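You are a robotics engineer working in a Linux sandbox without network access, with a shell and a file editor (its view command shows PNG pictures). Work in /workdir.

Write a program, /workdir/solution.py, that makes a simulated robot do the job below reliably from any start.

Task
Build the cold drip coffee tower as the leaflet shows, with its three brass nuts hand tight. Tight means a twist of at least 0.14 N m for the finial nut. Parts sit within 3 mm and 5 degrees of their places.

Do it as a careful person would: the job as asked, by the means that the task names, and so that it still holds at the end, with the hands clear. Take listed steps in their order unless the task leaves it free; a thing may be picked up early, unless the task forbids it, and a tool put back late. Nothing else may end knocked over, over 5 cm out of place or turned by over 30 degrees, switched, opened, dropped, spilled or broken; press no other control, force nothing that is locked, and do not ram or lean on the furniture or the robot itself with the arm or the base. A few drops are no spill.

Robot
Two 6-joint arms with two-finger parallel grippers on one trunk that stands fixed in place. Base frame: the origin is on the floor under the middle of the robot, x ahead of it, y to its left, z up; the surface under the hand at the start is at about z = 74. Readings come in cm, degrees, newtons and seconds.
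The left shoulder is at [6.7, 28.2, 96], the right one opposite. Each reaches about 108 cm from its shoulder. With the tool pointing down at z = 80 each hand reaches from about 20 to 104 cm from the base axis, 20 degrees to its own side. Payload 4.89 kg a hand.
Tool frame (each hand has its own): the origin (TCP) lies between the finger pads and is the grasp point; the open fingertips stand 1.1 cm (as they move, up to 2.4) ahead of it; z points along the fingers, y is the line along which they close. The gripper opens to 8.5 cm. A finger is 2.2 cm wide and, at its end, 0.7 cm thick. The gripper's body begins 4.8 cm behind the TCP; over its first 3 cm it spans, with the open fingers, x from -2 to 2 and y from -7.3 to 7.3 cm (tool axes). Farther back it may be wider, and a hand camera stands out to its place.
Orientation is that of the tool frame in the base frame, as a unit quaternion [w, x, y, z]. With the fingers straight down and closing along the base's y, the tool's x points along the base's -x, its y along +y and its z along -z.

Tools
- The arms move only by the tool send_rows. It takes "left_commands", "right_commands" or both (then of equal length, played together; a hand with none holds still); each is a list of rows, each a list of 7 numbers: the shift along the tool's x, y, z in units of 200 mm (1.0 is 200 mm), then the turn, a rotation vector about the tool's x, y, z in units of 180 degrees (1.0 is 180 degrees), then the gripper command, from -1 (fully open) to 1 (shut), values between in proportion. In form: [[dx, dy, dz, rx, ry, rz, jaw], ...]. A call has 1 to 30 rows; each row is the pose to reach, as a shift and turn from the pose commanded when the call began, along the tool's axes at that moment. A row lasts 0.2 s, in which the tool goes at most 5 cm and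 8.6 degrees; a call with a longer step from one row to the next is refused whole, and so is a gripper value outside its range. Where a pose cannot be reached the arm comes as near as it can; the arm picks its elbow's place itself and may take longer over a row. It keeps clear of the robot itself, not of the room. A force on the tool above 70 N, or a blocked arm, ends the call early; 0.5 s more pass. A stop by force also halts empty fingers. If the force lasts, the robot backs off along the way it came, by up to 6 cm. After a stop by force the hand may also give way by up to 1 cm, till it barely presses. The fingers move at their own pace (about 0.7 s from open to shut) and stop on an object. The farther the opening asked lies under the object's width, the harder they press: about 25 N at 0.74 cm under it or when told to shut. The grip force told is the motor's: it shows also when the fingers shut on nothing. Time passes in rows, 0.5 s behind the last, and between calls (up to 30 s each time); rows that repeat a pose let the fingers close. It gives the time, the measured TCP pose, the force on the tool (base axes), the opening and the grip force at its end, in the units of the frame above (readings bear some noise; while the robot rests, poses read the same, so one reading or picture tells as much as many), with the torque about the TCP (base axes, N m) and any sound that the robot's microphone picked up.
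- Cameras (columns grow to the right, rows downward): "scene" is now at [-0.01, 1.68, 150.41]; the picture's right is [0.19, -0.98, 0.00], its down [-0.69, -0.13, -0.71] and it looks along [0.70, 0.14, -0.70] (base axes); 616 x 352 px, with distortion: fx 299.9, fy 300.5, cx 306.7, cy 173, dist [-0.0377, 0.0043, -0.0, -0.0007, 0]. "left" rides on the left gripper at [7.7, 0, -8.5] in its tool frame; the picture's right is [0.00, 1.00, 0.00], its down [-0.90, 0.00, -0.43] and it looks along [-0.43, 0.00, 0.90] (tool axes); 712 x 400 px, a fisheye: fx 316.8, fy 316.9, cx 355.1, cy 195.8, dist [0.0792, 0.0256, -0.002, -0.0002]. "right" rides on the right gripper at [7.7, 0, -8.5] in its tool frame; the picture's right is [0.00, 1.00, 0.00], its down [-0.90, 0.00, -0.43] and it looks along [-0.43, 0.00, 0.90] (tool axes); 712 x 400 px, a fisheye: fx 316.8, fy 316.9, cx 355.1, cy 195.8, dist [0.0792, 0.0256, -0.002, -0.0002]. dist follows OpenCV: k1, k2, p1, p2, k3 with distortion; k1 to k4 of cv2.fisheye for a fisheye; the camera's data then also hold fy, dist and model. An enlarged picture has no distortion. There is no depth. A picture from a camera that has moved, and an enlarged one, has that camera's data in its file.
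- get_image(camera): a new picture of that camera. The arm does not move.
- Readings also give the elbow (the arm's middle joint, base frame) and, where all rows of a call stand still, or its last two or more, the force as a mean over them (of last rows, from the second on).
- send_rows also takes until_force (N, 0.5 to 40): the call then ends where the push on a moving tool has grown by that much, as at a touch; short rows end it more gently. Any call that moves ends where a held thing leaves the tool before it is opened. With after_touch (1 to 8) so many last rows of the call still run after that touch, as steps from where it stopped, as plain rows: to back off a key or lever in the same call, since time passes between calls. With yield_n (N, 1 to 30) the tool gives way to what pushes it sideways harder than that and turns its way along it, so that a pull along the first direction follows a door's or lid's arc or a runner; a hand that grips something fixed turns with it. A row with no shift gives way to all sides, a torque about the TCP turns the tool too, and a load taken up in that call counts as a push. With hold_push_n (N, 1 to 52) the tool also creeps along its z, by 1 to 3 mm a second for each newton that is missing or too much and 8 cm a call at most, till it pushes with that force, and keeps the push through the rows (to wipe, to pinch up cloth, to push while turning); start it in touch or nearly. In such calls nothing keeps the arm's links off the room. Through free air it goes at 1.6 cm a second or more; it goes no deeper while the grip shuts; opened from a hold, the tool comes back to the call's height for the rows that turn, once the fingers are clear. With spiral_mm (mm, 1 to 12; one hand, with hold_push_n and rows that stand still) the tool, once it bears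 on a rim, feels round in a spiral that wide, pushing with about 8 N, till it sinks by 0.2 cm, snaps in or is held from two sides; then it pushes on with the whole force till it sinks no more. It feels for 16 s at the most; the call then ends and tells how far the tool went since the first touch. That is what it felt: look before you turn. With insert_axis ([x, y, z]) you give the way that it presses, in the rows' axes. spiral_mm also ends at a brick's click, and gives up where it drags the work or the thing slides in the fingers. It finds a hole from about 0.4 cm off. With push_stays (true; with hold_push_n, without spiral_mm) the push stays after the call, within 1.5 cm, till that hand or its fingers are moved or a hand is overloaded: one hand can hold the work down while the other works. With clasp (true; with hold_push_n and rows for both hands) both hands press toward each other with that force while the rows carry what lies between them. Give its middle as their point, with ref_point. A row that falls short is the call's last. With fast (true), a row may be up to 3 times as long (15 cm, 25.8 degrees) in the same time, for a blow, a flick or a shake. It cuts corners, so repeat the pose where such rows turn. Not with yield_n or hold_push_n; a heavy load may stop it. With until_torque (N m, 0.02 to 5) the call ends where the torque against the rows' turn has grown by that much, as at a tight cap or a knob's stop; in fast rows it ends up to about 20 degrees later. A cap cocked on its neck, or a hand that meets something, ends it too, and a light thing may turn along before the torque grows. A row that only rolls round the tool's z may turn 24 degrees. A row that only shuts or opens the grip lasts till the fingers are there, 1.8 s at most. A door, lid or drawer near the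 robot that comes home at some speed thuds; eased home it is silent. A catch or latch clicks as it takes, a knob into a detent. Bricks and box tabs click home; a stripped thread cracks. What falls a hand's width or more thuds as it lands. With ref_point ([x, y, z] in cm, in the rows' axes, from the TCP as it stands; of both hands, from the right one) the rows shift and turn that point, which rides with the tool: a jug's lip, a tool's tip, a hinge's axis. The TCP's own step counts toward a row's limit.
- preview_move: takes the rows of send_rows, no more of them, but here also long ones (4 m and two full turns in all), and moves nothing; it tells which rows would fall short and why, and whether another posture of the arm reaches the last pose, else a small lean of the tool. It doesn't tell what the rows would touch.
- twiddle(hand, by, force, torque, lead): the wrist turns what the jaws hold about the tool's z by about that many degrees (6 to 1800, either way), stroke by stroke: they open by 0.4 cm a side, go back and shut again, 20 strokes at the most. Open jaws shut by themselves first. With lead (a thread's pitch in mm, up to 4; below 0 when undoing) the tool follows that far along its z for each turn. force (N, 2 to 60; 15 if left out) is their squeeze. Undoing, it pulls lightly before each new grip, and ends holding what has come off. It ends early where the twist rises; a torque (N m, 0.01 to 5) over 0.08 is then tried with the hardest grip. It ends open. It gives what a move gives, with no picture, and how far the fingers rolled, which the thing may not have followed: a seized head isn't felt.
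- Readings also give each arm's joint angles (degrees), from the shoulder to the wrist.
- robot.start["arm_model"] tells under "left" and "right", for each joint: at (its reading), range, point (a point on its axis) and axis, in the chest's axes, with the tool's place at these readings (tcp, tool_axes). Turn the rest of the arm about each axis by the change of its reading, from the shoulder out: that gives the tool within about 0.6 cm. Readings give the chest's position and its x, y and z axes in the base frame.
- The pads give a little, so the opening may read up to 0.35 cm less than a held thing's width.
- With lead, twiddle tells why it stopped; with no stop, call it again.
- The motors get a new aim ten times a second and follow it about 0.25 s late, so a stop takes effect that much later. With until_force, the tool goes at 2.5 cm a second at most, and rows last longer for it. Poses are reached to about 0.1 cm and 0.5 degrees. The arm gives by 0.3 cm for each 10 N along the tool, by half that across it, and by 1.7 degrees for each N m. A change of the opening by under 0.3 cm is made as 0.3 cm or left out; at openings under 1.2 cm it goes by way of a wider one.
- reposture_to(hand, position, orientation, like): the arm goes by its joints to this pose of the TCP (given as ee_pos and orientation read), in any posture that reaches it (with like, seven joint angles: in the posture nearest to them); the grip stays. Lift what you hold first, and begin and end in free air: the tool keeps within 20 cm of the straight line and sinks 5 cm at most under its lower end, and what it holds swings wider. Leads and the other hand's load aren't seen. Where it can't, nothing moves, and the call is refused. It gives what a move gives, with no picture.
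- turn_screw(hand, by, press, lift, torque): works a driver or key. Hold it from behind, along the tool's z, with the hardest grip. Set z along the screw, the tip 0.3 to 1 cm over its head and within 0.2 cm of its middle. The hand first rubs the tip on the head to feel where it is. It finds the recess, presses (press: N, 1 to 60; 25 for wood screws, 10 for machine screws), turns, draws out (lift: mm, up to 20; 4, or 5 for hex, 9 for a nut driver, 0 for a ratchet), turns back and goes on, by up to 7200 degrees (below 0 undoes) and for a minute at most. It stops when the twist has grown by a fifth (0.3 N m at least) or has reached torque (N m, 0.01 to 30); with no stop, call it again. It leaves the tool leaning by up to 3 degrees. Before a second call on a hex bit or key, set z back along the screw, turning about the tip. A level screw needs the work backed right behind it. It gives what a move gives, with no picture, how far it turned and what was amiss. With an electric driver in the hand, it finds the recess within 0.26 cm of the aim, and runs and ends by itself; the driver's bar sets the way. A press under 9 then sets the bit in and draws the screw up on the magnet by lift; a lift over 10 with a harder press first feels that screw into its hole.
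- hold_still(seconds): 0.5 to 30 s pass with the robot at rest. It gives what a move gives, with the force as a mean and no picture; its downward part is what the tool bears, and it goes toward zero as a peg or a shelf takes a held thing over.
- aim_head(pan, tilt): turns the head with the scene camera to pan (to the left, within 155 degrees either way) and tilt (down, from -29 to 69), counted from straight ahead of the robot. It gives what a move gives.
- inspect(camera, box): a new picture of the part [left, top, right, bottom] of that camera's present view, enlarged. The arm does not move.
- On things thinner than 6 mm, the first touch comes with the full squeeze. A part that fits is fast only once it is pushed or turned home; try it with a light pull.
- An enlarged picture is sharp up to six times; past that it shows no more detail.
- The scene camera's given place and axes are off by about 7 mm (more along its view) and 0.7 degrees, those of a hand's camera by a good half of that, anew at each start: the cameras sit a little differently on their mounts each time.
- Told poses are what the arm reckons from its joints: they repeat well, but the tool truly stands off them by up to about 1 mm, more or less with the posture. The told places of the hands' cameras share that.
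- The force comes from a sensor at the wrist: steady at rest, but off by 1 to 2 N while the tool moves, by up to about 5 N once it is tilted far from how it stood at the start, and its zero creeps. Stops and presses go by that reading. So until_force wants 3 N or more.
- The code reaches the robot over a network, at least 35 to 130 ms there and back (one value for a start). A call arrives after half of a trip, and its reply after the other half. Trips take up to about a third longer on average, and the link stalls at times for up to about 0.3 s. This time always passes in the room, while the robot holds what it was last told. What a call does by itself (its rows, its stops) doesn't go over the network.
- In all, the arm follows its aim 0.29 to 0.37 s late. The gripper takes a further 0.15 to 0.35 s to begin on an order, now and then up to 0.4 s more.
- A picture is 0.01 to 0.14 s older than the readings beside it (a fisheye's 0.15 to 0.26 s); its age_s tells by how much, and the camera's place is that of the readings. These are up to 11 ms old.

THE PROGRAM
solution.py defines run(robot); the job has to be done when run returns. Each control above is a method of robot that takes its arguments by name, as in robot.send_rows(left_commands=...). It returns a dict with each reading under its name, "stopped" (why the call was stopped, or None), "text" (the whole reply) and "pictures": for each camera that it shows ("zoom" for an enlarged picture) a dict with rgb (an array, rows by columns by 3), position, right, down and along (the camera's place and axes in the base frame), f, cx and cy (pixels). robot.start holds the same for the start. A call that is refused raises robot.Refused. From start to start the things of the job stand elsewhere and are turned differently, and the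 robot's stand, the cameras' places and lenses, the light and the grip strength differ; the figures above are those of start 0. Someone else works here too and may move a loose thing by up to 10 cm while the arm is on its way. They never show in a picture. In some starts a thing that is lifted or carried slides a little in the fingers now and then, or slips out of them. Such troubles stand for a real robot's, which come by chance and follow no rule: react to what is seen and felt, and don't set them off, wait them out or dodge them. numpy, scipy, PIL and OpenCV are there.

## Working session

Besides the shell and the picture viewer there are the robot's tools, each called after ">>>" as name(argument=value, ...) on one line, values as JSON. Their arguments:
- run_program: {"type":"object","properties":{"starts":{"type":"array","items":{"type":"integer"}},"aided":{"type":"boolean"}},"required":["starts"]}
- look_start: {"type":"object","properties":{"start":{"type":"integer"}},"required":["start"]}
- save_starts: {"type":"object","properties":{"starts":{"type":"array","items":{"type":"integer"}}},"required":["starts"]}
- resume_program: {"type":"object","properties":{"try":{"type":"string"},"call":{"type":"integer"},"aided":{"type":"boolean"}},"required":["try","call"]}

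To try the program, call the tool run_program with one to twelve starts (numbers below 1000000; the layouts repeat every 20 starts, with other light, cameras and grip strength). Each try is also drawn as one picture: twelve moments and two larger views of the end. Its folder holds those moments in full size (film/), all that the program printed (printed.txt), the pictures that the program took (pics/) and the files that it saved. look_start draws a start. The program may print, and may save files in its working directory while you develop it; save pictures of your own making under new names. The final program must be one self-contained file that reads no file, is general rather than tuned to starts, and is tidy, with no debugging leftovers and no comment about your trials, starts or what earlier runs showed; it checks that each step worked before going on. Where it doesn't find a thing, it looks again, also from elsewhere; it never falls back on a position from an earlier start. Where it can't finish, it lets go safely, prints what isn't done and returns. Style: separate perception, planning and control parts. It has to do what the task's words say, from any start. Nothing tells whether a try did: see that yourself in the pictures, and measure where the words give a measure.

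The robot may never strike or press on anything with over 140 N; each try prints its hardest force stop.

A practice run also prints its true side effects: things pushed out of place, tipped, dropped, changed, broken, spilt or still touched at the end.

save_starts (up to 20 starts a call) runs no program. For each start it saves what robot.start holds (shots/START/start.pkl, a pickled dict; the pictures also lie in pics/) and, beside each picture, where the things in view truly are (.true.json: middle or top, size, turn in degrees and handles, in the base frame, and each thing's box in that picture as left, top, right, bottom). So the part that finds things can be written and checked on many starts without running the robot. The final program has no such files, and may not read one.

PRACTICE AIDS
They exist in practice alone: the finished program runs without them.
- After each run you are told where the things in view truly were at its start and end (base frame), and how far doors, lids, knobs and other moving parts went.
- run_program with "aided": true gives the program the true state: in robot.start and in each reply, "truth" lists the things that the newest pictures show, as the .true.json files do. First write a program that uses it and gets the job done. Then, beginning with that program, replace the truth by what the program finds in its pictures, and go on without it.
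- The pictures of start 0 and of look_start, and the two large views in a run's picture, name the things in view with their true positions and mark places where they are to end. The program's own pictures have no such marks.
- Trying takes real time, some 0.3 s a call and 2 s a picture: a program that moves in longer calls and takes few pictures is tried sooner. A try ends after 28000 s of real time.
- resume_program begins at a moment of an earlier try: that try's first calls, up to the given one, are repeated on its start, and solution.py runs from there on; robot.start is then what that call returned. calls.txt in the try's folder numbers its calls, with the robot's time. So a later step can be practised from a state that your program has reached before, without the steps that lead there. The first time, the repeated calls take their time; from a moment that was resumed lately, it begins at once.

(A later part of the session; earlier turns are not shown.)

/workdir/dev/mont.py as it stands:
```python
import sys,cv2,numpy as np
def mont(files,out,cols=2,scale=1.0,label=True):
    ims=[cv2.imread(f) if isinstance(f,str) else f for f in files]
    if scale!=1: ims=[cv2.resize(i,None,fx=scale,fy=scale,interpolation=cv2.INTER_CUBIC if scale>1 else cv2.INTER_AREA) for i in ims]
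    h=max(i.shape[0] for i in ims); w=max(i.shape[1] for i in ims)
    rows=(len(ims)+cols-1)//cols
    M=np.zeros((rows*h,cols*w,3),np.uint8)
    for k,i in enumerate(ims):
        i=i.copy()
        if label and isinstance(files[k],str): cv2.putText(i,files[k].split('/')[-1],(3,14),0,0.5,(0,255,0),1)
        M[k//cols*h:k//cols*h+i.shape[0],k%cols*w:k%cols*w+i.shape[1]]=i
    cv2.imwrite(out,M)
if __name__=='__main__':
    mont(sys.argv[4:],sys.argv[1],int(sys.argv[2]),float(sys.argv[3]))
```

```bash
cd /workdir; cat dev/src/55_tow.py dev/src/58_steps.py dev/src/60_hand.py
```

```text
NUT_HOVER_Z = 107.5
TOW_STEP = 0.5


@dataclass
class Tow:
    """The foot is drawn by one of its pegs; path holds its poses on the way."""
    post: np.ndarray
    path: np.ndarray
    in_the_way: list


def trailing(foot, post, headings, count):
    """The poses of the foot as a peg is drawn straight along each heading: it trails behind the peg."""
    ways = np.c_[np.cos(np.radians(headings)), np.sin(np.radians(headings))]
    pegs, yaws, path = np.tile((foot @ post)[:2, 3], (len(ways), 1)), np.full(len(ways), yaw_of(foot)), []
    lever = place_of(post) - place_of(FOOT_MIDDLE)
    for _ in range(count):
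        poses = shifts(0, pegs[:, 0]) @ shifts(1, pegs[:, 1]) @ shift(z=foot[2, 3]) @ turns(2, yaws)
        path.append(poses @ inverse(post))
        arms = poses[:, :2, :3] @ lever
        swing = (arms[:, 0] * ways[:, 1] - arms[:, 1] * ways[:, 0]) / (9.0 ** 2 + lever @ lever)
        pegs, yaws = pegs + TOW_STEP * ways, yaws + np.degrees(swing) * TOW_STEP
    return np.stack(path, 1)


def site_faults(room, feet):
    """For poses of the foot: the least elbow bend that a nut leaves, and how far off the farther arm is."""
    tools = np.zeros(feet.shape[:-2] + (3, 4, 4)) + pointing_down()
    tools[..., :3, 3] = carry(feet, place_of(np.array(POSTS))) * (1, 1, 0) + UP * NUT_HOVER_Z
    bends = np.max([np.nan_to_num(arm.angles(tools)[..., 2]) for arm in room.arms.values()], 0).min(-1)
    reach = [np.linalg.norm((place_of(feet) - place_of(arm.base))[..., :2], axis=-1) for arm in room.arms.values()]
    return bends, np.max(reach, 0)


def peg_moves(room, foot, post, heading):
    """The hands and grasps that can hold a peg, best first; across the pull the pads hold it best."""
    moves, spins, peg = [], post @ spins_of("foot"), 1.0
    for hand, pitch in itertools.product(HANDS, (0, 15, -15, 30, -30, 45, -45)):
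        grasp = pinch(np.eye(4), peg, 2.25, pitch, 8)
        costs = pick_efforts(room, hand, foot, grasp, spins) + abs(pitch) / 10
        costs += 2 * np.abs((foot.pose @ spins)[:, :2, 0] @ heading)
        moves += [Move(foot, hand, grasp, spin, None, cost) for spin, cost in zip(spins, costs) if np.isfinite(cost)]
    return sorted(moves, key=lambda move: move.cost)


def plan_tow(room, foot):
    """The best straight pull that brings the tower's top within reach, or None if none is needed."""
    bend, reach = site_faults(room, foot.pose)
    if bend > 20 and reach < 88:
        return None
    rim = carry(FOOT_MIDDLE, np.array([(8 * a, 7.3 * b, 0) for a in np.linspace(-1, 1, 7)
                                       for b in np.linspace(-1, 1, 7) if max(abs(a), abs(b)) == 1]))
    best, best_cost = None, np.inf
    for post in POSTS:
        headings = np.arange(100, 261, 5)
        paths = trailing(foot.pose, post, headings, 90)
        points = carry(paths, rim)
        fixed = room.table.read(room.table.from_clutter, points).min(-1)
        small = {}
        for thing in room.things:
            if thing.kind in SMALL_STOCK:
                gaps = Thing("foot", np.eye(4)).gaps(place_of(inverse(paths) @ thing.pose), level=True)
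                small[thing] = np.minimum.accumulate(gaps - radius_of(thing.kind), 1) < min(1.5, 0.7 * (gaps[0, 0] - radius_of(thing.kind)))
            elif thing is not foot:
                fixed = np.minimum(fixed, thing.gaps(points, level=True).min(-1))
        lengths = np.arange(paths.shape[1]) * TOW_STEP
        allowed = fixed >= np.minimum(0.7 * fixed[0, 0] + 0.04 * lengths, 2)
        allowed &= room.table.read(room.table.inside, points).min(-1) > 1.5
        bends, reaches = site_faults(room, paths)
        lever = (foot.pose @ post - foot.pose @ FOOT_MIDDLE)[:2, 3]
        leading = np.c_[np.cos(np.radians(headings)), np.sin(np.radians(headings))] @ unit(lever)
        costs = (0.15 * lengths + 1.5 * sum(small.values()) + 0.5 * np.maximum(32 - bends, 0) + 30 * (bends < 22)
                 + 0.5 * np.maximum(reaches - 82, 0) + 0.6 * np.maximum(5 - fixed, 0) + 2 * (1 - leading[:, None]))
        costs[~np.logical_and.accumulate(allowed, 1) | (lengths < 1)] = np.inf
        row, end = np.unravel_index(costs.argmin(), costs.shape)
        if costs[row, end] < best_cost and peg_moves(room, foot, post, unit(lever)):
            best_cost = costs[row, end]
            best = Tow(post, paths[row, :end + 1], [thing for thing in small if small[thing][row, end]])
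    if bend > 20 and (best is None or len(best.path) < 6):
        return None
    if best is None:
        raise Mishap("there is no free way to draw the foot nearer")
    return best


def tow_move(room, foot, tow):
    """How to hold the peg for the next few cm of a tow, and the foot's poses on that leg."""
    leg = tow.path[:11]
    then = Thing("foot", leg[-1])
    for move in peg_moves(room, foot, tow.post, unit((leg[-1] @ tow.post - leg[0] @ tow.post)[:2, 3])):
        if np.isfinite(pick_efforts(room.imagined([foot], [then]), move.hand, then, move.grasp, move.spin[None])[0]):
            return move, leg
    raise Mishap("no arm can draw the foot nearer")


@dataclass
class Stage:
    """A part, its pose over the foot or the topmost shelf, and how deep it engages what bears it."""
    kind: str
    base: str
    offset: np.ndarray
    depth: float

    @property
    def hover(self):
        return hover_height(self.kind, self.depth)


LEAFLET = [
    Stage("carafe", "foot", shift(z=2), 0.5),
    Stage("funnel", "foot", shift(z=9.08), 0.9),
    *[Stage("long column", "foot", post @ shift(z=2), 1.5) for post in POSTS],
    Stage("shelf", "foot", shift(z=13.8), 2.7),
    Stage("filter holder", "shelf", shift(z=-0.3), 1.5),
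    Stage("filter disc", "shelf", shift(z=1.6), 1.2),
    Stage("barrel", "shelf", shift(z=2.0), 0.8),
    Stage("spreader", "shelf", shift(z=7.08), 0.7),
    *[Stage("studded column", "shelf", post @ shift(z=1.2), 1.5) for post in POSTS],
    Stage("shelf", "shelf", shift(z=11.2), 2.4),
    *[Stage("nut", "shelf", post @ shift(z=1.2), 1.2) for post in POSTS],
    Stage("valve", "shelf", shift(z=-0.2), 1.4),
    Stage("water glass", "shelf", shift(z=1.6), 1.6),
    Stage("lid", "shelf", shift(z=9.8), 0.8),
]


def base_of(room, stage):
    """The foot or shelf that a stage is measured from."""
    return max((thing for thing in room.things if thing.kind == stage.base and thing.built_in),
               key=lambda thing: thing.pose[2, 3])


def seat_of(room, stage):
    return level(base_of(room, stage).pose) @ stage.offset


def with_stages(room, stages):
    """The room as it will be once these stages stand."""
    for stage in stages:
        room = room.imagined(added=[Thing(stage.kind, seat_of(room, stage), built_in=True)])
    return room


def rescuing_move(room, stages):
    """A move that fetches a part which the next stage would put out of the arms' reach, or None."""
    bare = room.imagined(room.loose_parts())
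    for part in room.loose_parts():
        if part.kind != stages[0].kind and not can_pick(with_stages(bare, stages[:1]).imagined(added=[part]), part):
            move = freeing_move(room, part, lambda then, parked: can_pick(
                with_stages(then, stages[:[stage.kind for stage in stages].index(parked.kind)]), parked, (0, 15)))
            if move:
                return move
    return None


def next_move(room, stages):
    """The next move for the stages that are left, and the stage that it fits (None if it only parks)."""
    move = rescuing_move(room, stages)
    if move:
        return move, None
    now = list(itertools.takewhile(lambda stage: stage.kind == stages[0].kind, stages))
    parts = room.of_kind(stages[0].kind)
    fits = [(fitting_move(room, part, seat_of(room, stage), stage.hover), stage) for stage in now for part in parts]
    if any(move for move, _ in fits):
        return min((fit for fit in fits if fit[0]), key=lambda fit: fit[0].cost)
    seat, hover = seat_of(room, now[0]), now[0].hover
    for plan, part in itertools.product((parking_move, freeing_move), parts):
        move = plan(room, part, lambda then, parked: fitting_move(then, parked, seat, hover))
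        if move:
            return move, None
    raise Mishap(f"no arm finds a way to fit the {stages[0].kind}")


# ======================================================================================
# Control
# ======================================================================================

def paced(tools, stride):
    """Poses for rows along a way: they start and end softly and shift by the stride at most."""
    steps = np.array([step_values(inverse(a) @ b) for a, b in zip(tools, tools[1:])])
    lengths = np.maximum(np.linalg.norm(steps[:, :3], axis=1) / stride, np.linalg.norm(steps[:, 3:], axis=1) / 7)
    marks = np.r_[0, np.cumsum(lengths + 1e-6)]
    if marks[-1] < 0.01:
        return [tools[-1]]
    pace = np.arange(1, math.ceil(marks[-1]) + 4)
    pace = np.minimum(np.minimum(pace, pace[::-1]), 4)
    places = np.interp(np.cumsum(pace) / pace.sum() * marks[-1], marks, np.arange(len(tools)))
    firsts = np.minimum(places.astype(int), len(tools) - 2)
    return [between(tools[first], tools[first + 1], place - first) for first, place in zip(firsts, places)]


class Hand:
    """One arm's moves, its gripper and its camera."""

    def __init__(self, robot, name):
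        self.robot, self.name, self.reply = robot, name, robot.start
        self.opening, self.mount = WIDE_OPEN, np.eye(4)
        self.lens = robot.start["pictures"][name]
        self.camera = inverse(self.tool) @ camera_pose(self.lens)

    def reading(self, what):
        return np.array(self.reply[f"{self.name}_{what}"], float)

    @property
    def tool(self):
        pose = shift(*self.reading("ee_pos"))
        pose[:3, :3] = Rotation.from_quat(np.roll(self.reading("orientation"), -1)).as_matrix()
        return pose

    @property
    def width(self):
        return float(self.reading("width"))

    def send(self, tools, **options):
        """Plays a row for each tool pose; returns why that was stopped, or None."""
        jaw = float(np.clip(1 - 2 * self.opening / WIDE_OPEN, -1, 1))
        for first in range(0, len(tools), 30):
            back = inverse(self.tool)
            rows = [[*map(float, step_values(back @ tool) / np.repeat([20, 180], 3)), jaw]
                    for tool in tools[first:first + 30]]
            self.reply = self.robot.send_rows(**{f"{self.name}_commands": rows}, **options)
            if self.reply["stopped"]:
                return self.reply["stopped"]
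        return None

    def follow(self, legs, stride=4.0):
        """Goes through free air along legs of tool poses, and comes to rest."""
        tools = [tool for leg in legs for tool in paced(leg, stride)]
        return self.send(tools + tools[-1:] * 2)

    def glide(self, goal, stride=1.5):
        return self.follow([[self.tool, goal]], stride)

    def settle(self, goal, tip):
        """Goes to a near goal and trims the pose till a point of the tool's frame is exactly in place."""
        for _ in range(4):
            self.glide(goal)
            if np.linalg.norm(carry(self.tool - goal, tip[None])[0, :2]) < 0.035:
                break

    def feel(self, goal, force, stride):
        """Goes straight toward a goal, but no farther than to a touch; returns why it stopped."""
        start = self.tool
        count = math.ceil(max(np.linalg.norm(place_of(goal - start)) / stride, 1))
        return self.send([between(start, goal, share) for share in np.linspace(0, 1, count + 1)[1:]] + [goal],
                         until_force=force)

    def grip(self, opening):
        self.opening = min(opening, WIDE_OPEN)
        self.send([self.tool])

    def zoom(self, box):
        picture = self.robot.inspect(camera=self.name, box=[int(side) for side in box])["pictures"]["zoom"]
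        return View(picture, self.tool, self.width, self.mount)

    def look(self, points):
        """An enlarged picture that takes in these points."""
        lens = self.lens
        x, y, z = carry(inverse(self.tool @ self.mount @ self.camera), points).T
        angle = np.arctan2(np.hypot(x, y), z)
        bent = angle * np.polyval([*lens["dist"][::-1], 1], angle ** 2)
        pixels = lens["f"] * bent[:, None] * unit(np.c_[x, y]) + (lens["cx"], lens["cy"])
        size = np.array(lens["rgb"].shape[1::-1])
        low, high = np.clip(pixels.min(0) - 8, 0, size - 20), np.clip(pixels.max(0) + 8, 20, size)
        return self.zoom([*low, *high])
```

```bash
cd /workdir; cat dev/src/70_job.py; cat dev/debug.py; cat dev/lib.py; cat dev/simplan.py
```

```text
# ======================================================================================
# The job
# ======================================================================================

SURVEY = (("left", 58, -90), ("left", 42, 90), ("left", 22, 90), ("right", 0, -90), ("right", -20, -90),
          ("right", -38, 90))
TOUCH = 5.0
SEEN = 0.3


class Builder:
    def __init__(self, robot):
        self.hands = {name: Hand(robot, name) for name in HANDS}
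        self.arms = {name: Arm(robot.start, name) for name in HANDS}
        self.room = None
        self.stages = list(LEAFLET)

    # ---- getting about

    def travel(self, hand, goal, held=None):
        """Takes a hand, and the thing that it holds, to a pose."""
        if self.room is None:
            legs = [self.arms[hand.name].sweep(hand.tool, goal)]
        elif held:
            legs = self.room.imagined([held]).route(hand.name, hand.tool, goal, hand.width,
                                                    carry(inverse(hand.tool), held.outline(80)))
        else:
            legs = self.room.route(hand.name, hand.tool, goal, max(hand.opening, hand.width))
        if legs is None:
            raise Setback(f"the {hand.name} arm finds no free way")
        stop = hand.follow(legs, 2.5 if held else 4.0)
        if stop:
            raise Setback(stop, held)

    def send_home(self, hand):
        if apart(hand.tool, HOMES[hand.name]) > 1:
            self.travel(hand, HOMES[hand.name])

    def turn_to(self, name):
        """The hand of this name, with the other one out of its way."""
        self.send_home(self.hands[HANDS[name == "left"]])
        return self.hands[name]

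    # ---- looking

    def survey(self):
        views = []
        for name, y, yaw in SURVEY:
            hand = self.turn_to(name)
            self.travel(hand, shift(83, y, 116) @ pointing_down(yaw, -12) @ shift(*-CAMERA_PLACE))
            views.append((hand, hand.zoom([155, 0, 555, 240])))
        return views

    def calibrate(self, foot):
        for name in HANDS[::-1]:
            hand, views = self.turn_to(name), []
            middle = place_of(foot.pose) + 2 * UP
            near, far = (self.room.outlooks(name, middle, distance, (-12, 8, 28, 45)) for distance in (28, 42))
            for tool in diverse(near, 3) + diverse(far[::-1], 2):
                self.travel(hand, tool)
                views.append(hand.look(foot.outline()))
            hand.mount, seen = camera_mount(views, foot, (1.5, 1.0, 0.6, 0.4, 0.25, 0.15, 0.1, 0.07))
            foot.pose = self.calibrated_at = seen.pose

    def take_stock(self):
        pictures = self.survey()
        views = [view for _, view in pictures]
        self.furnish(views, large_things(views, slack=0.9))
        self.calibrate(self.room.of_kind("foot")[0])
        for hand, view in pictures:
            view.remount(hand.mount)
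        large = large_things(views)
        self.furnish(views, large + small_things(views, SMALL_STOCK, large))

    def furnish(self, views, things):
        columns = [column for thing in things if thing.kind == "rack" for column in columns_on(thing)]
        self.room = Room(self.arms, things + columns, TableMap(views, things))

    def screens(self, thing, extra=()):
        near = [other for other in self.room.things if other is not thing and apart(other.pose, thing.pose) < 12]
        return screens_of(near + list(extra))

    def confirm(self, hand, thing, within):
        """Whether a thing is seen near its pose; if so, notes where exactly it stands."""
        seen = standing(hand.look(thing.outline()), thing, within, self.screens(thing))
        if seen.score > SEEN:
            thing.pose = seen.pose
        return seen.score > SEEN

    def find_again(self, thing):
        """Looks for a thing round the place where it was, from one side after another."""
        others = [other for other in self.room.things if other is not thing]
        last, views = np.r_[thing.pose[:2, 3], TABLE_Z], []
        reach = 12 + radius_of(thing.kind)
        for name in sorted(HANDS, key=lambda name: apart(self.arms[name].base, thing.pose)):
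            for tool in diverse(self.room.outlooks(name, last, 38, (-12, 8, 28, 45)), 3):
                hand = self.turn_to(name)
                self.travel(hand, tool)
                views.append(hand.look(last + ring(reach, 0)))
                found = [seen for seen in sightings(views, thing.kind, (last[:2] - 13, last[:2] + 13))
                         if not any(overlap(seen, other) for other in others)]
                if found and len(views) > 1:
                    thing.pose = found[0].pose
                    return
        raise Mishap(f"the {thing.kind} can't be found")

    # ---- handling

    def take(self, move):
        hand, thing, grasp = self.turn_to(move.hand), move.thing, move.grasp
        above = move.spin @ grasp.tool @ shift(z=-grasp.back_off)
        hand.opening = grasp.width + SPARE_OPENING
        self.travel(hand, thing.pose @ above)
        if not self.confirm(hand, thing, 1.0):
            raise Setback(f"the {thing.kind} isn't where it was", thing)
        hand.glide(thing.pose @ above)
        stop = hand.feel(thing.pose @ move.spin @ grasp.tool, TOUCH, 0.4)
        if not stop:
            hand.grip(grasp.width - 1.0)
        if stop or abs(hand.width - grasp.width) > 0.4:
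            self.withdraw(hand, move)
            raise Setback(f"the fingers didn't get hold of the {thing.kind}", thing)
        return hand

    def withdraw(self, hand, move):
        hand.grip(move.grasp.width + SPARE_OPENING)
        hand.glide(hand.tool @ shift(z=-move.grasp.back_off))

    def bring(self, move, hover):
        """Picks a thing up and holds it over its seat."""
        hand, thing = self.take(move), move.thing
        if hand.glide(shift(z=first_lift(thing.kind)) @ hand.tool, 0.5):
            self.withdraw(hand, move)
            raise Setback(f"the {thing.kind} didn't come up with the fingers", thing)
        if thing.kind == "shelf" and thing.pose[2, 3] > TABLE_Z + 0.4:
            self.room.table.add_clutter(thing)
        thing.pose = hand.tool @ inverse(move.grasp.tool)
        self.travel(hand, shift(z=hover) @ move.seat @ move.grasp.tool, thing)
        thing.pose = hand.tool @ inverse(move.grasp.tool)
        return hand

    def lower(self, hand, thing, seat, depth, forces=(TOUCH,)):
        """Lowers a held thing till it bears; returns how high over its seat that was."""
        grip = inverse(hand.tool) @ thing.pose
        goal = seat @ inverse(grip)
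        hand.glide(shift(z=depth + 2.0) @ goal)
        hand.feel(shift(z=depth + 0.5) @ goal, TOUCH, 0.3) or hand.settle(shift(z=depth + 0.5) @ goal, place_of(grip))
        for force in forces:
            hand.feel(shift(z=-0.7) @ goal, force, 0.12)
            thing.pose = hand.tool @ grip
            if thing.pose[2, 3] - seat[2, 3] < 0.25:
                break
        return thing.pose[2, 3] - seat[2, 3]

    def let_go(self, hand, move, hover):
        hand.grip(move.grasp.width + RELEASE_OPENING)
        hand.glide(shift(z=hover) @ hand.tool, 1.0)

    def park(self, move):
        thing, hover = move.thing, hover_height(move.thing.kind)
        hand = self.bring(move, hover)
        thing.pose = in_the_fingers(hand.look(thing.outline()), thing.kind, inverse(move.grasp.tool)).pose
        self.lower(hand, thing, move.seat, 0)
        thing.pose = move.seat
        self.let_go(hand, move, hover)
        if not self.confirm(hand, thing, 1.0):
            raise Setback(f"the {thing.kind} doesn't stand where it was put", thing)

    def fit(self, move, stage):
        thing, base = move.thing, base_of(self.room, stage)
        spin = inverse(seat_of(self.room, stage)) @ move.seat
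        if thing.kind == "shelf":
            hand = self.turn_to(move.hand)
            self.travel(hand, shift(z=stage.hover) @ move.seat @ move.grasp.tool)
            self.confirm(hand, base, 0.5)
        hand = self.bring(move, stage.hover)
        for _ in range(3):
            view = hand.look(np.r_[thing.outline(), base.outline()[:0 if thing.kind == "shelf" else None]])
            thing.pose = in_the_fingers(view, thing.kind, inverse(move.grasp.tool)).pose
            if thing.kind != "shelf":
                base.pose = standing(view, base, 0.5, self.screens(base)).pose
            seat = seat_of(self.room, stage) @ spin
            proud = self.lower(hand, thing, seat, stage.depth, (TOUCH,) if thing.kind == "nut" else (TOUCH, 14))
            if thing.kind == "nut":
                self.tighten(hand)
            if proud < 0.25 or thing.kind == "nut":
                break
            hand.glide(shift(z=stage.hover) @ seat @ move.grasp.tool)
        else:
            raise Mishap(f"the {thing.kind} doesn't go home")
        thing.pose, thing.built_in = seat, True
        self.stages = [other for other in self.stages if other is not stage]
        self.let_go(hand, move, stage.hover)
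        self.confirm(hand, thing, 0.4)

    def tighten(self, hand):
        for _ in range(4):
            hand.reply = hand.robot.twiddle(hand=hand.name, by=720, lead=1.0, torque=0.2)
            _p(hand.reply["text"][:420], hand.reading("ee_pos"), hand.reading("contact_force"), hand.reading("ft_torque"))
            if hand.reply["stopped"]:
                break

    def draw(self, foot, tow):
        move, leg = tow_move(self.room, foot, tow)
        hand = self.take(move)
        hand.send([pose @ move.spin @ move.grasp.tool for pose in leg])
        foot.pose = leg[-1]
        self.withdraw(hand, move)
        if not self.confirm(hand, foot, 1.5):
            raise Setback("the foot didn't follow the fingers", foot)

    # ---- the steps

    def site_foot(self):
        foot = self.room.of_kind("foot")[0]
        tow = plan_tow(self.room, foot)
        if tow is None:
            if apart(foot.pose, self.calibrated_at) > 12:
                self.calibrate(foot)
            foot.built_in = True
        elif tow.in_the_way:
            self.park(freeing_move(self.room, tow.in_the_way[0], keep_off=tow.path))
        else:
            self.draw(foot, tow)

    def advance(self):
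        if self.room.of_kind("foot"):
            self.site_foot()
        else:
            move, stage = next_move(self.room, self.stages)
            self.fit(move, stage) if stage else self.park(move)

    def build(self):
        self.take_stock()
        setbacks = 0
        while self.stages:
            try:
                self.advance()
            except Setback as setback:
                print(setback)
                setbacks += 1
                if setbacks > 8:
                    raise
                if setback.thing:
                    self.find_again(setback.thing)
        for hand in self.hands.values():
            self.send_home(hand)


def run(robot):
    builder = Builder(robot)
    try:
        builder.build()
    except (Mishap, Setback, robot.Refused) as trouble:
        print("Not done:", trouble)


# ---- development hooks
import pickle as _pk, time as _time, traceback as _tb
np.set_printoptions(suppress=True, precision=2, linewidth=200)
_LOG = []
_state = {"n": 0, "pic": None, "t0": _time.process_time()}


def _sv(T):
    return step_values(T)


_print = print


def _p(*a):
    with open("debug.txt", "a") as f: _print(*a, file=f)


def print(*a):
    _p("!!", *a)
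    _print(_state["n"], *[str(x)[:160] for x in a], flush=True)


def _wrap(owner, name, after=None, before=None):
    inner = getattr(owner, name) if not isinstance(owner, dict) else owner[name]

    def outer(*a, **k):
        if before: before(*a, **k)
        r = inner(*a, **k)
        if after: after(r, *a, **k)
        return r
    if isinstance(owner, dict): owner[name] = outer
    else: setattr(owner, name, outer)


class _Spy:
    def __init__(s, robot):
        s.r, s.start, s.Refused = robot, robot.start, robot.Refused

    def __getattr__(s, name):
        def call(**k):
            r = getattr(s.r, name)(**k)
            _state["n"] += 1
            if r.get("truth"): _state["truth"] = r["truth"]
            _state["t"] = r.get("time_s", _state.get("t"))
            if r.get("stopped") and "as was asked" not in r["stopped"]: _p("   STOP", _state["n"], name, r["stopped"])
            return r
        return call


def _zoomed(view, hand, box):
    view.n = _state["n"]
    _LOG.append(dict(what="view", n=view.n, hand=hand.name, tool=view.tool, width=hand.width, mount=hand.mount,
                     told=view.told, truth=_state.pop("truth", None)))


def _stood(r, view, thing, within, screens=()):
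    d = _sv(inverse(thing.pose) @ r.pose)
    _LOG.append(dict(what="standing", n=view.n, kind=thing.kind, prior=thing.pose, pose=r.pose, score=r.score, within=within,
                     built=thing.built_in, things=[(t.kind, t.pose, t.built_in, t is thing) for t in _state["b"].room.things]))
    _p(f"   see#{view.n} {thing.kind} at {place_of(r.pose)} moved {place_of(r.pose - thing.pose)} rot {d[3:]} score {r.score:.2f}")


def _held(r, view, kind, grip):
    d = _sv(inverse(view.tool) @ r.pose @ inverse(grip))
    _LOG.append(dict(what="held", n=view.n, kind=kind, prior=view.tool @ grip, pose=r.pose, score=r.score))
    _p(f"   held#{view.n} {kind} slip {d} score {r.score:.2f}")


def _mounted(r, views, foot, *a):
    _LOG.append(dict(what="mount", ns=[v.n for v in views], prior=foot.pose, mount=r[0], pose=r[1].pose))
    _p(f"   mount {[v.n for v in views]} {_sv(shift(*-CAMERA_PLACE) @ r[0] @ shift(*CAMERA_PLACE))} foot {place_of(r[1].pose)} {yaw_of(r[1].pose):.2f} score {r[1].score:.2f}")


def _felt(r, hand, goal, force, stride):
    _p(f"   feel#{_state['n']} {'touch' if r else 'free'} off {place_of(hand.tool - goal)} F {hand.reading('contact_force')} T {hand.reading('ft_torque')}")


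def _gripped(r, hand, opening):
    _p(f"   grip {opening:.2f} -> {hand.width:.2f} {hand.reading('grasp_force'):.0f}N F {hand.reading('contact_force')}")


def _moving(b, move, stage=None):
    _p(f"[{_state['n']} t={_state['t']:.0f} cpu={_time.process_time() - _state['t0']:.0f}] {'FIT' if stage else 'PARK'} {move.thing.kind} {move.hand} pitch {move.grasp.pitch} from {place_of(move.thing.pose)} to {place_of(move.seat)}")


def _followed(r, hand, legs, stride=4.0):
    d = _sv(inverse(legs[-1][-1]) @ hand.tool)
    if np.abs(d[:3]).max() > 0.4 or np.abs(d[3:]).max() > 1.0: _p(f"   follow#{_state['n']} miss {d}")
    _state.setdefault("trail", []).append(d)


def _settled(r, hand, goal, tip):
    _p("   settle", " ".join(f"{np.linalg.norm((carry(step(d), tip[None])[0] - tip)[:2]):.2f}" for d in _state["trail"]))


_G = globals()
_wrap(Hand, "zoom", _zoomed)
_wrap(Hand, "feel", _felt)
_wrap(Hand, "grip", _gripped)
_wrap(Hand, "follow", _followed)
_wrap(Hand, "settle", _settled, lambda *a: _state.update(trail=[]))
_wrap(Builder, "find_again", lambda r, b, t: _p(f"   found {t.kind} at {place_of(t.pose)}"), lambda b, t: _p(f"   search {t.kind} from {place_of(t.pose)}"))
_wrap(_G, "standing", _stood)
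_wrap(_G, "in_the_fingers", _held)
_wrap(_G, "camera_mount", _mounted)
_wrap(Builder, "fit", before=_moving)
_wrap(Builder, "park", before=_moving)
_wrap(Builder, "draw", before=lambda b, foot, tow: _p(f"[{_state['n']}] TOW from {place_of(foot.pose)} toward {place_of(tow.path[-1])}"))
_wrap(Builder, "__init__", lambda r, b, robot: _state.update(b=b))
_wrap(Builder, "take_stock", lambda r, b: _p("stock", " ".join(f"{t.kind[:6]}{place_of(t.pose)[:2].round()}{t.score:.2f}" for t in b.room.things if "column" not in t.kind)))
_run = run


def run(robot):
    try:
        _run(_Spy(robot))
    except Exception:
        _tb.print_exc()
    finally:
        _pk.dump(_LOG, open("log.pkl", "wb"))
import glob,pickle,sys,time,json
sys.path.insert(0,'/workdir/dev')
from mont import mont
for f in sorted(glob.glob('/workdir/dev/src/*.py')): exec(compile(open(f).read(),f,'exec'))
np.set_printoptions(suppress=True,precision=3,linewidth=200)
def load(run): return pickle.load(open(glob.glob(f'/workdir/runs/{run}*/log.pkl')[0],'rb'))
def tool_of(r,h):
    w,x,y,z=r[h+'_orientation']; T=shift(*r[h+'_ee_pos']); T[:3,:3]=Rotation.from_quat([x,y,z,w]).as_matrix(); return T
def view_of(p,mount=np.eye(4)):
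    v=View(p,tool_of(p['pose'],p['hand']),p['pose'][p['hand']+'_width'],mount); v.hand=p['hand']; v.raw=p; v.rgb=p['rgb']; return v
def overlay(v,shape,pose,screens=(),im=None,col=(0,255,0),gain=True,r=3):
    if im is None:
        im=v.rgb[:,:,::-1].copy()
        if gain: im=(255*(im/np.percentile(im,99)).clip(0,1)**0.7).astype(np.uint8)
    e=seen_edges(shape.at(pose),v.eye,screens)
    for a,b in v.pixels(e[:,:3]):
        if abs(a)<5000 and abs(b)<5000: cv2.circle(im,(int(round(a*4)),int(round(b*4))),r,col,-1,cv2.LINE_AA,2)
    return im
def survey_log(s): return pickle.load(open(glob.glob(f'/workdir/runs/01[23]_start{s}/log.pkl')[0],'rb'))
def start_of(s): return pickle.load(open(f'/workdir/shots/{s}/start.pkl','rb'))
NAMES={'tower foot':'foot','tower shelf':'shelf','carafe funnel':'funnel','amber grounds barrel':'barrel','drip spreader':'spreader','drip valve':'valve'}
def truth_of(s):
    return [dict(t,name=NAMES.get(t['name'],t['name'])) for t in json.load(open(f'/workdir/shots/{s}/pics/000_scene.true.json'))['things']]
def plan_view(views,k=5,z=74.5):
    X,Y=np.meshgrid(np.arange(120,52,-1/k),np.arange(84,-62,-1/k),indexing='ij')
    P=np.stack([X,Y,np.full_like(X,z)],-1); out=np.zeros(X.shape+(3,),np.uint8); best=np.full(X.shape,1e9)
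    for v in views:
        px=v.pixels(P); d=np.abs(Y-v.eye[1]); d[sample(v.clear,px)<0.5]=1e9
        im=(255*(v.rgb/np.percentile(v.rgb.reshape(-1,3),75,axis=0)*0.7).clip(0,1)).astype(np.uint8)
        w=cv2.remap(im,px.astype(np.float32),None,cv2.INTER_AREA); m=d<best; out[m]=w[m]; best[m]=d[m]
    return out[:,:,::-1].copy()
def true_pose(t):
    c=t['centre']; P=shift(c[0],c[1],t['foot_top_z'][0])@turn(z=t['yaw'])
    if t['name']=='foot': P=P@inverse(FOOT_MIDDLE)
    if t['name']=='shelf': P=shift(c[0],c[1],c[2]-0.6)@turn(z=t['yaw'])@inverse(SHELF_MIDDLE)
    return P
class Run:
    def __init__(s,run,start):
        s.dir=f'/workdir/runs/{run:03d}_start{start}'; s.log=pickle.load(open(s.dir+'/log.pkl','rb'))
        s.meta={e['n']:e for e in s.log if e['what']=='view'}
        s.files=dict(zip(s.meta,sorted((f[:-4] for f in glob.glob(s.dir+'/pics/*_zoom.png')),key=lambda f:int(f.split('/')[-1].split('_')[0]))))
    def view(s,n):
        e=s.meta[n]; f=s.files[n]; p=json.load(open(f+'.json')); p['rgb']=cv2.imread(f+'.png')[:,:,::-1].copy()
        assert np.allclose(p['position'],e['told'][:3,3],atol=0.02)
        v=View(p,e['tool'],e['width'],e['mount']); v.rgb=p['rgb']; v.hand=e['hand']; v.n=n; v.truth=e.get('truth'); return v
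    def fits(s,what,kind=None): return [e for e in s.log if e['what']==what and kind in (None,e.get('kind'))]
def crop(im,v,pts,size=400,pad=1.25):
    p=v.pixels(pts); c=(p.min(0)+p.max(0))/2; h=(p.max(0)-p.min(0)).max()/2*pad; k=size/(2*h)
    return cv2.warpAffine(im,np.array([[k,0,size/2-k*c[0]],[0,k,size/2-k*c[1]]]),(size,size),flags=cv2.INTER_CUBIC)
def plain(v): return overlay(v,Shape(),np.eye(4)) if False else (255*(v.rgb[:,:,::-1]/np.percentile(v.rgb,99)).clip(0,1)**0.7).astype(np.uint8)
exec(open('/workdir/dev/lib.py').read())
S=pickle.load(open('/workdir/dev/stock.pkl','rb')); MP=pickle.load(open('/workdir/dev/maps.pkl','rb'))
def room_of(s):
    st=start_of(s); th=[Thing(*t) for t in S[s] if t[0]!='leaflet']; tm=TableMap.__new__(TableMap); vars(tm).update(MP[s])
    th+=columns_on(next(t for t in th if t.kind=='rack'))
    return Room({h:Arm(st,h) for h in HANDS},th,tm)
def do(room,m,hover,log):
    t=m.thing; T=t.pose@m.spin@m.grasp.tool; a=T@shift(z=-m.grasp.back_off); G=m.seat@m.grasp.tool
    if room.route(m.hand,HOMES[m.hand],a,m.grasp.width+1.4) is None: log.append('NOROUTE-IN')
    car=carry(inverse(m.grasp.tool),thinned(SHAPES[t.kind].edges,80)[:,:3])
    if room.imagined([t]).route(m.hand,shift(z=first_lift(t.kind))@T,shift(z=hover)@G,m.grasp.width,car) is None: log.append('NOROUTE-CARRY')
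    if t.kind=='shelf' and t.pose[2,3]>74.4: room.table.add_clutter(t)
    t.pose=m.seat
    if room.route(m.hand,shift(z=hover)@G,HOMES[m.hand],m.grasp.width+.9) is None: log.append('NOROUTE-OUT')
def sim(s,jit=0):
    room=room_of(s); foot=room.of_kind('foot')[0]; log=[]; t0=time.time(); p0=place_of(foot.pose)[:2].round()
    try:
        for it in range(20):
            tow=plan_tow(room,foot)
            if tow is None: break
            if tow.in_the_way:
                m=freeing_move(room,tow.in_the_way[0],keep_off=tow.path)
                do(room,m,hover_height(m.thing.kind),log); log.append('park '+m.thing.kind)
            else:
                h=unit((tow.path[-1]@tow.post-tow.path[0]@tow.post)[:2,3]); m=peg_moves(room,foot,tow.post,h)[0]
                foot.pose=tow.path[min(10,len(tow.path)-1)]; log.append(f'T{m.hand[0]}{m.grasp.pitch or ""}')
        log.append(f'{p0}->{place_of(foot.pose)[:2].round()}'); foot.built_in=True
        stages=list(LEAFLET)
        for it in range(50):
            if not stages: break
            m,st=next_move(room,stages); do(room,m,st.hover if st else hover_height(m.thing.kind),log)
            if st: m.thing.built_in=True; stages=[x for x in stages if x is not st]
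            log.append(f'{m.thing.kind[:4] if st else m.thing.kind[:5].upper()}:{m.hand[0]}{m.grasp.pitch or ""}')
    except Mishap as e: log.append('!!!'+str(e))
    print(s,round(time.time()-t0),' '.join(log),flush=True)
if __name__=='__main__':
    for s in sys.argv[1:]: sim(int(s))
```

```bash
cd /workdir; ls runs | tail -20; cat runs/015_start17/debug.txt | cut -c1-260 | tail -90
```

```text
012_start7
012_start8
012_start9
013_start10
013_start11
013_start12
013_start13
013_start14
013_start15
013_start16
013_start17
013_start18
013_start19
014_start1
014_start17
015_start1
015_start11
015_start17
015_start3
016_start0
left_mean force: [-1.03, -0.19, -0.31]
left_ft_torque: [0.03, -0.13, -0.01]
left_width: 3.08
left_grasp_force: 0.1
left_joint angles: [-31.3, -15.9, 0.0, 109.8, 94.0, 90.0, -31.5]
left_elbow: [-3.61, 35.41, 136.89]
right_ee_pos: [77.03, -0.42, 104.01]
right_orientation: [-0.012, 0.887, 0 [ 77.03  -0.42 104.01] [-0.2  0.4 -0.5] [-0.06 -0.04  0.01]
time_s: 1543.9
left_ee_pos: [45.0, 50.02, 109.99]
left_orientation: [0.001, 0.003, 1.0, 0.0]
left_contact_force: [-0.7, 0.1, -0.3]
left_mean force: [-0.72, -0.26, -0.33]
left_ft_torque: [0.0, -0.08, 0.0]
left_width: 3.08
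left_grasp_force: 0.0
left_joint angles: [-31.3, -15.9, 0.0, 109.8, 94.0, 90.0, -31.5]
left_elbow: [-3.61, 35.41, 136.89]
right_ee_pos: [77.01, -0.39, 103.96]
right_orientation: [-0.006, 0.886, 0.462 [ 77.01  -0.39 103.96] [-0.2  0.7  0.2] [-0.08 -0.04  0.01]
time_s: 1596.0
left_ee_pos: [45.0, 50.02, 109.99]
left_orientation: [0.001, 0.003, 1.0, 0.0]
left_contact_force: [-0.7, -0.5, -0.3]
left_mean force: [-0.78, -0.33, -0.3]
left_ft_torque: [0.09, -0.11, -0.01]
left_width: 3.08
left_grasp_force: 0.1
left_joint angles: [-31.3, -15.9, 0.0, 109.8, 94.0, 90.0, -31.5]
left_elbow: [-3.61, 35.41, 136.89]
right_ee_pos: [77.0, -0.39, 103.76]
right_orientation: [-0.003, 0.886, 0.4 [ 77.    -0.39 103.76] [-0.5  0.7  0.8] [-0.12 -0.07  0.01]
   STOP 427 twiddle the twist at the wrist rose to the torque asked for
time_s: 1629.9
left_ee_pos: [45.0, 50.02, 109.99]
left_orientation: [0.001, 0.003, 1.0, 0.0]
left_contact_force: [-0.9, -0.4, -0.5]
left_mean force: [-0.9, -0.46, -0.43]
left_ft_torque: [0.08, -0.13, 0.0]
left_width: 3.08
left_grasp_force: 0.0
left_joint angles: [-31.3, -15.9, 0.0, 109.8, 94.0, 90.0, -31.5]
left_elbow: [-3.61, 35.41, 136.89]
right_ee_pos: [77.01, -0.39, 103.69]
right_orientation: [0.027, -0.13, 0.991 [ 77.01  -0.39 103.69] [-0.2  0.4  0.2] [-0.05 -0.02  0.  ]
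   grip 3.10 -> 3.29 0N F [-0.2  0.4  0.9]
   see#430 nut at [ 77.25  -0.19 100.2 ] moved [ 0.02 -0.05  0.  ] rot [ 0. -0. -0.] score 0.54
[430 t=1634 cpu=37] FIT valve right pitch 0 from [ 62.2 -12.5  74. ] to [71.    0.39 98.8 ]
   see#432 valve at [ 62.16 -12.53  74.  ] moved [-0.04 -0.03  0.  ] rot [-0.    0.01 -0.  ] score 0.54
   feel#434 free off [-0.    0.01  0.03] F [-1.  -0.4 -0.1] T [ 0.05 -0.14  0.03]
   grip 3.50 -> 4.44 26N F [-0.8  0.2  0.4]
   held#439 valve slip [-0.08  0.03  0.07 -0.03  1.27 -0.  ] score 0.60
   see#439 shelf at [71.03  0.36 99.01] moved [ 0.03 -0.03  0.01] rot [ 0.   -0.   -0.12] score 0.92
   feel#441 free off [ 0.03 -0.01 -0.02] F [-0.4  0.8 -1. ] T [-0.1  -0.06  0.02]
   settle 0.03
   feel#443 touch off [0.02 0.03 0.69] F [ 0.1 -0.1  0.8] T [ 0.04 -0.04  0.01]
   grip 5.40 -> 5.36 0N F [-0.4  0.2  0.7]
   see#446 valve at [71.01  0.36 98.81] moved [-0.02 -0.   -0.  ] rot [0.   0.01 0.  ] score 0.44
[446 t=1672 cpu=38] PARK water glass right pitch -52 from [108.1  -15.06  74.  ] to [ 68.8 -21.2  74. ]
   see#449 water glass at [108.11 -15.23  73.99] moved [ 0.01 -0.17 -0.01] rot [-0.    0.01 -0.  ] score 0.48
   feel#451 free off [-0.06  0.04  0.02] F [-0.8 -0.8 -1. ] T [ 0.06 -0.24  0.04]
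   grip 4.90 -> 5.68 29N F [-1.  -0.6 -0.9]
   held#456 water glass slip [-0.2  -0.01  0.69 -0.   -1.13 -0.03] score 0.49
   feel#458 free off [-0.05 -0.08  0.03] F [0.1 0.4 3.4] T [-0.04 -0.4   0.16]
   settle 0.03
   feel#460 free off [ 0.02 -0.    0.1 ] F [-0.4  0.3  7. ] T [-0.05 -0.39  0.14]
   grip 6.80 -> 6.83 0N F [-0.4  0.   4.3]
   see#463 water glass at [ 68.87 -21.09  73.99] moved [ 0.07  0.11 -0.01] rot [ 0.01 -0.    0.  ] score 0.42
[463 t=1718 cpu=38] FIT water glass right pitch 0 from [ 68.87 -21.09  73.99] to [ 71.03   0.36 100.61]
   see#465 water glass at [ 68.97 -21.16  73.97] moved [ 0.11 -0.06 -0.02] rot [0.   0.01 0.  ] score 0.31
   feel#467 free off [ 0.04 -0.01  0.03] F [-0.6  0.1  1. ] T [-0.02 -0.06  0.02]
   grip 4.90 -> 5.73 28N F [-0.2  0.1  1.2]
   held#471 water glass slip [-0.08  0.04  0.08 -0.03  0.57 -0.  ] score 0.56
   see#471 shelf at [71.    0.37 99.  ] moved [-0.04  0.   -0.01] rot [-0.   -0.   -0.08] score 0.91
   feel#473 free off [ 0.03  0.01 -0.03] F [-0.5  0.2 -0.6] T [-0.03 -0.05  0.02]
   settle 0.05 0.02
   feel#476 touch off [-0.   -0.    0.64] F [-0.9  0.2  0.7] T [-0.05 -0.17  0.02]
   grip 6.80 -> 6.83 0N F [-1.3 -0.1  0.3]
   see#479 water glass at [ 70.9    0.37 100.6 ] moved [-0.1  0.  -0. ] rot [-0.    0.01 -0.  ] score 0.44
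[479 t=1759 cpu=39] FIT lid right pitch 15 from [ 94.76 -10.4   74.  ] to [ 71.     0.37 108.8 ]
   see#481 lid at [ 94.87 -10.37  74.05] moved [0.11 0.03 0.05] rot [ 0.   -0.01 -0.  ] score 0.94
   feel#483 free off [-0.   -0.01  0.03] F [-0.1 -0.2 -0.5] T [ 0.02 -0.05  0.03]
   grip 0.60 -> 1.61 27N F [-0.2  0.  -0.2]
   held#488 lid slip [ 0.05  0.04 -0.04 -0.   -0.95  0.01] score 0.87
   see#488 shelf at [70.98  0.34 99.01] moved [-0.01 -0.03  0.01] rot [ 0.01  0.   -0.01] score 0.94
   feel#490 free off [ 0.05 -0.03  0.03] F [-0.3  0.1  0. ] T [-0.03 -0.06  0.02]
   settle 0.04 0.04
   feel#493 touch off [ 0.   -0.03  0.8 ] F [-1.2 -0.6  0.6] T [ 0.01 -0.14  0.02]
   grip 2.50 -> 2.48 0N F [-1.  -0.1  0.4]
   see#496 lid at [ 71.     0.31 108.85] moved [ 0.02 -0.03  0.04] rot [-0.01 -0.   -0.  ] score 0.95
```

View /workdir/runs/015_start17/film.png

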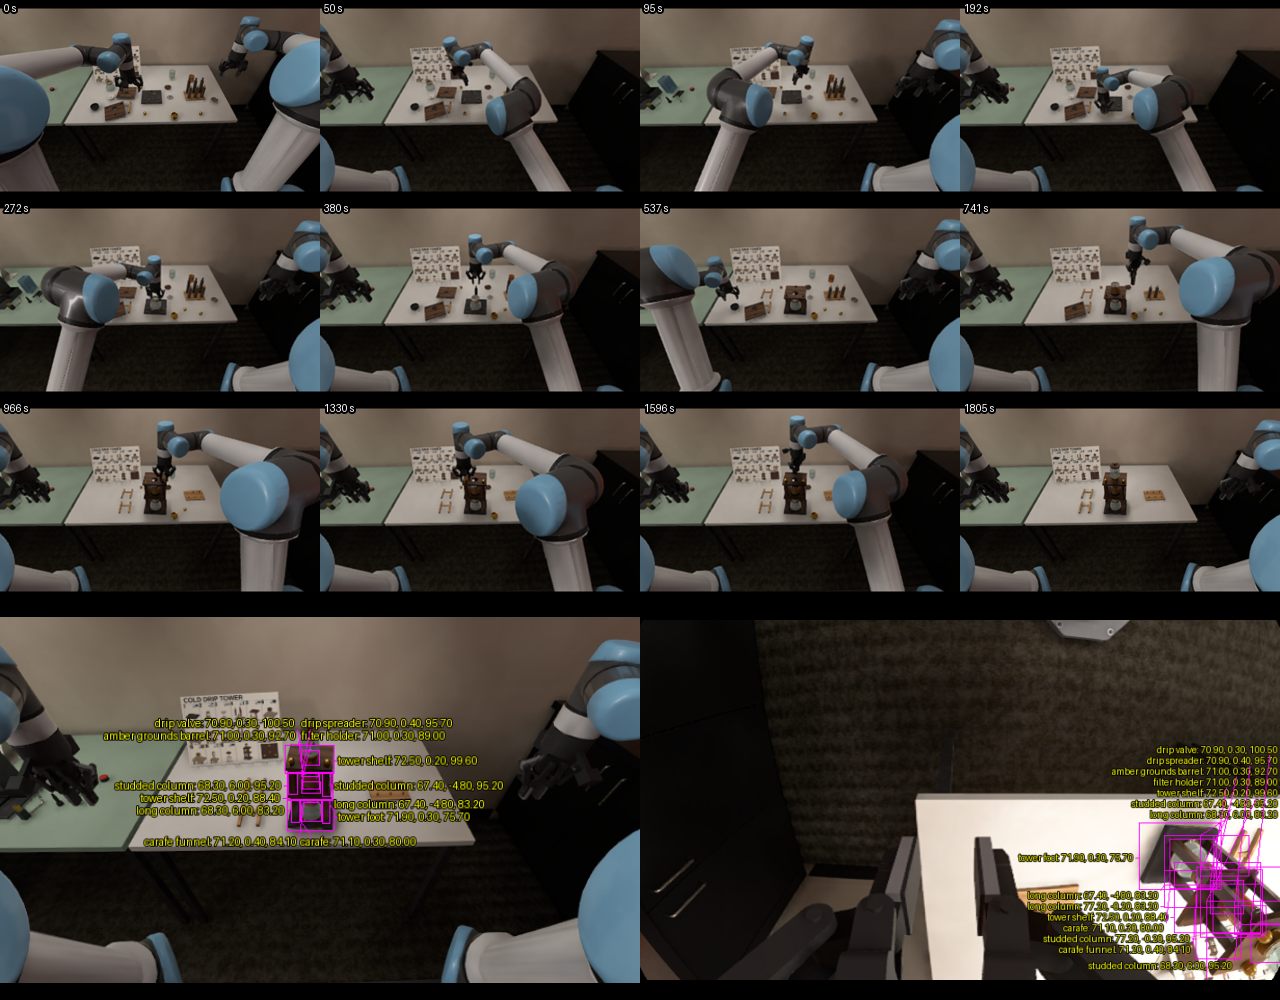

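```bash
cd /workdir; cat solution.py | tail -60; cat runs/016_start0/printed.txt | cut -c1-220 | head -80
```

```text
    def site_foot(self):
        foot = self.room.of_kind("foot")[0]
        tow = plan_tow(self.room, foot)
        if tow is None:
            if apart(foot.pose, self.calibrated_at) > 12:
                self.calibrate(foot)
            foot.built_in = True
        elif tow.in_the_way:
            self.park(freeing_move(self.room, tow.in_the_way[0], keep_off=tow.path))
        else:
            self.draw(foot, tow)

    def advance(self):
        if self.room.of_kind("foot"):
            self.site_foot()
        else:
            move, stage = next_move(self.room, self.stages)
            self.fit(move, stage) if stage else self.park(move)

    def build(self):
        self.take_stock()
        setbacks = 0
        while self.stages:
            try:
                self.advance()
            except Setback as setback:
                print(setback)
                setbacks += 1
                if setbacks > 8:
                    raise
                if setback.thing:
                    self.find_again(setback.thing)
        for hand in self.hands.values():
            self.send_home(hand)


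def run(robot):
    builder = Builder(robot)
    try:
        builder.build()
    except (Mishap, Setback, robot.Refused) as trouble:
        print("Not done:", trouble)
def run(robot):
    np.set_printoptions(suppress=True, precision=2, linewidth=200)
    h = Hand(robot, "right")
    G = shift(68, -10, 104) @ pointing_down(20, 0)
    h.follow([Arm(robot.start, "right").sweep(h.tool, G)])
    def raw(d, n=3, **k):
        h.reply = robot.send_rows(right_commands=[[*(float(x) for x in np.array(d) * min(1, (i + 1) / max(1, n - 2)) / 20), 0, 0, 0, -1] for i in range(n)], **k)
    def show(tag, off=(0, 0, 0)): print(tag, step_values(inverse(G @ shift(*off)) @ h.tool))
    show("arrive")
    for i in range(3): raw((0, 0, 0)); show("still")
    for i in range(4): raw((0.05, 0, 0)); show("x.05", (0.05 * (i + 1), 0, 0))
    G = G @ shift(0.2)
    for i in range(4): raw((0, 0, 0.5), 5); show("z.5", (0, 0, 0.5 * (i + 1)))
    G = G @ shift(z=2)
    for i in range(4): raw((0, 0, 1.5), 14, until_force=5); show("z1.5 guarded", (0, 0, 1.5 * (i + 1)))
    G = G @ shift(z=6)
    for i in range(4): raw((0, 0, -1.5), 5); show("up", (0, 0, -1.5 * (i + 1)))
arrive [-0.04  0.02  0.01  0.15 -0.21  0.08]
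still [-0.04  0.01  0.    0.15 -0.21  0.19]
still [-0.04  0.01  0.    0.15 -0.21  0.19]
still [-0.04  0.01  0.    0.15 -0.21  0.19]
x.05 [-0.09  0.01  0.    0.15 -0.21  0.19]
x.05 [-0.03  0.02  0.    0.15 -0.21  0.19]
x.05 [-0.08  0.02  0.    0.15 -0.21  0.19]
x.05 [-0.04  0.05  0.    0.15 -0.21  0.19]
z.5 [-0.04  0.06  0.04  0.15 -0.21  0.19]
z.5 [-0.04  0.04  0.    0.15 -0.21  0.19]
z.5 [-0.07  0.04  0.01  0.13 -0.09  0.19]
z.5 [-0.04  0.06  0.02  0.15 -0.21  0.19]
z1.5 guarded [-0.05  0.05 -0.02  0.15 -0.21  0.19]
z1.5 guarded [-0.07  0.04 -0.06  0.15 -0.21  0.19]
z1.5 guarded [-0.05  0.05 -0.05  0.15 -0.21  0.19]
z1.5 guarded [-0.05  0.05 -0.05  0.15 -0.21  0.19]
up [-0.02  0.06  0.    0.15 -0.21  0.19]
up [-0.01  0.07  0.01  0.15 -0.21  0.19]
up [ 0.02  0.08 -0.04  0.15 -0.21  0.19]
up [-0.01  0.05  0.02  0.13 -0.09  0.19]
```

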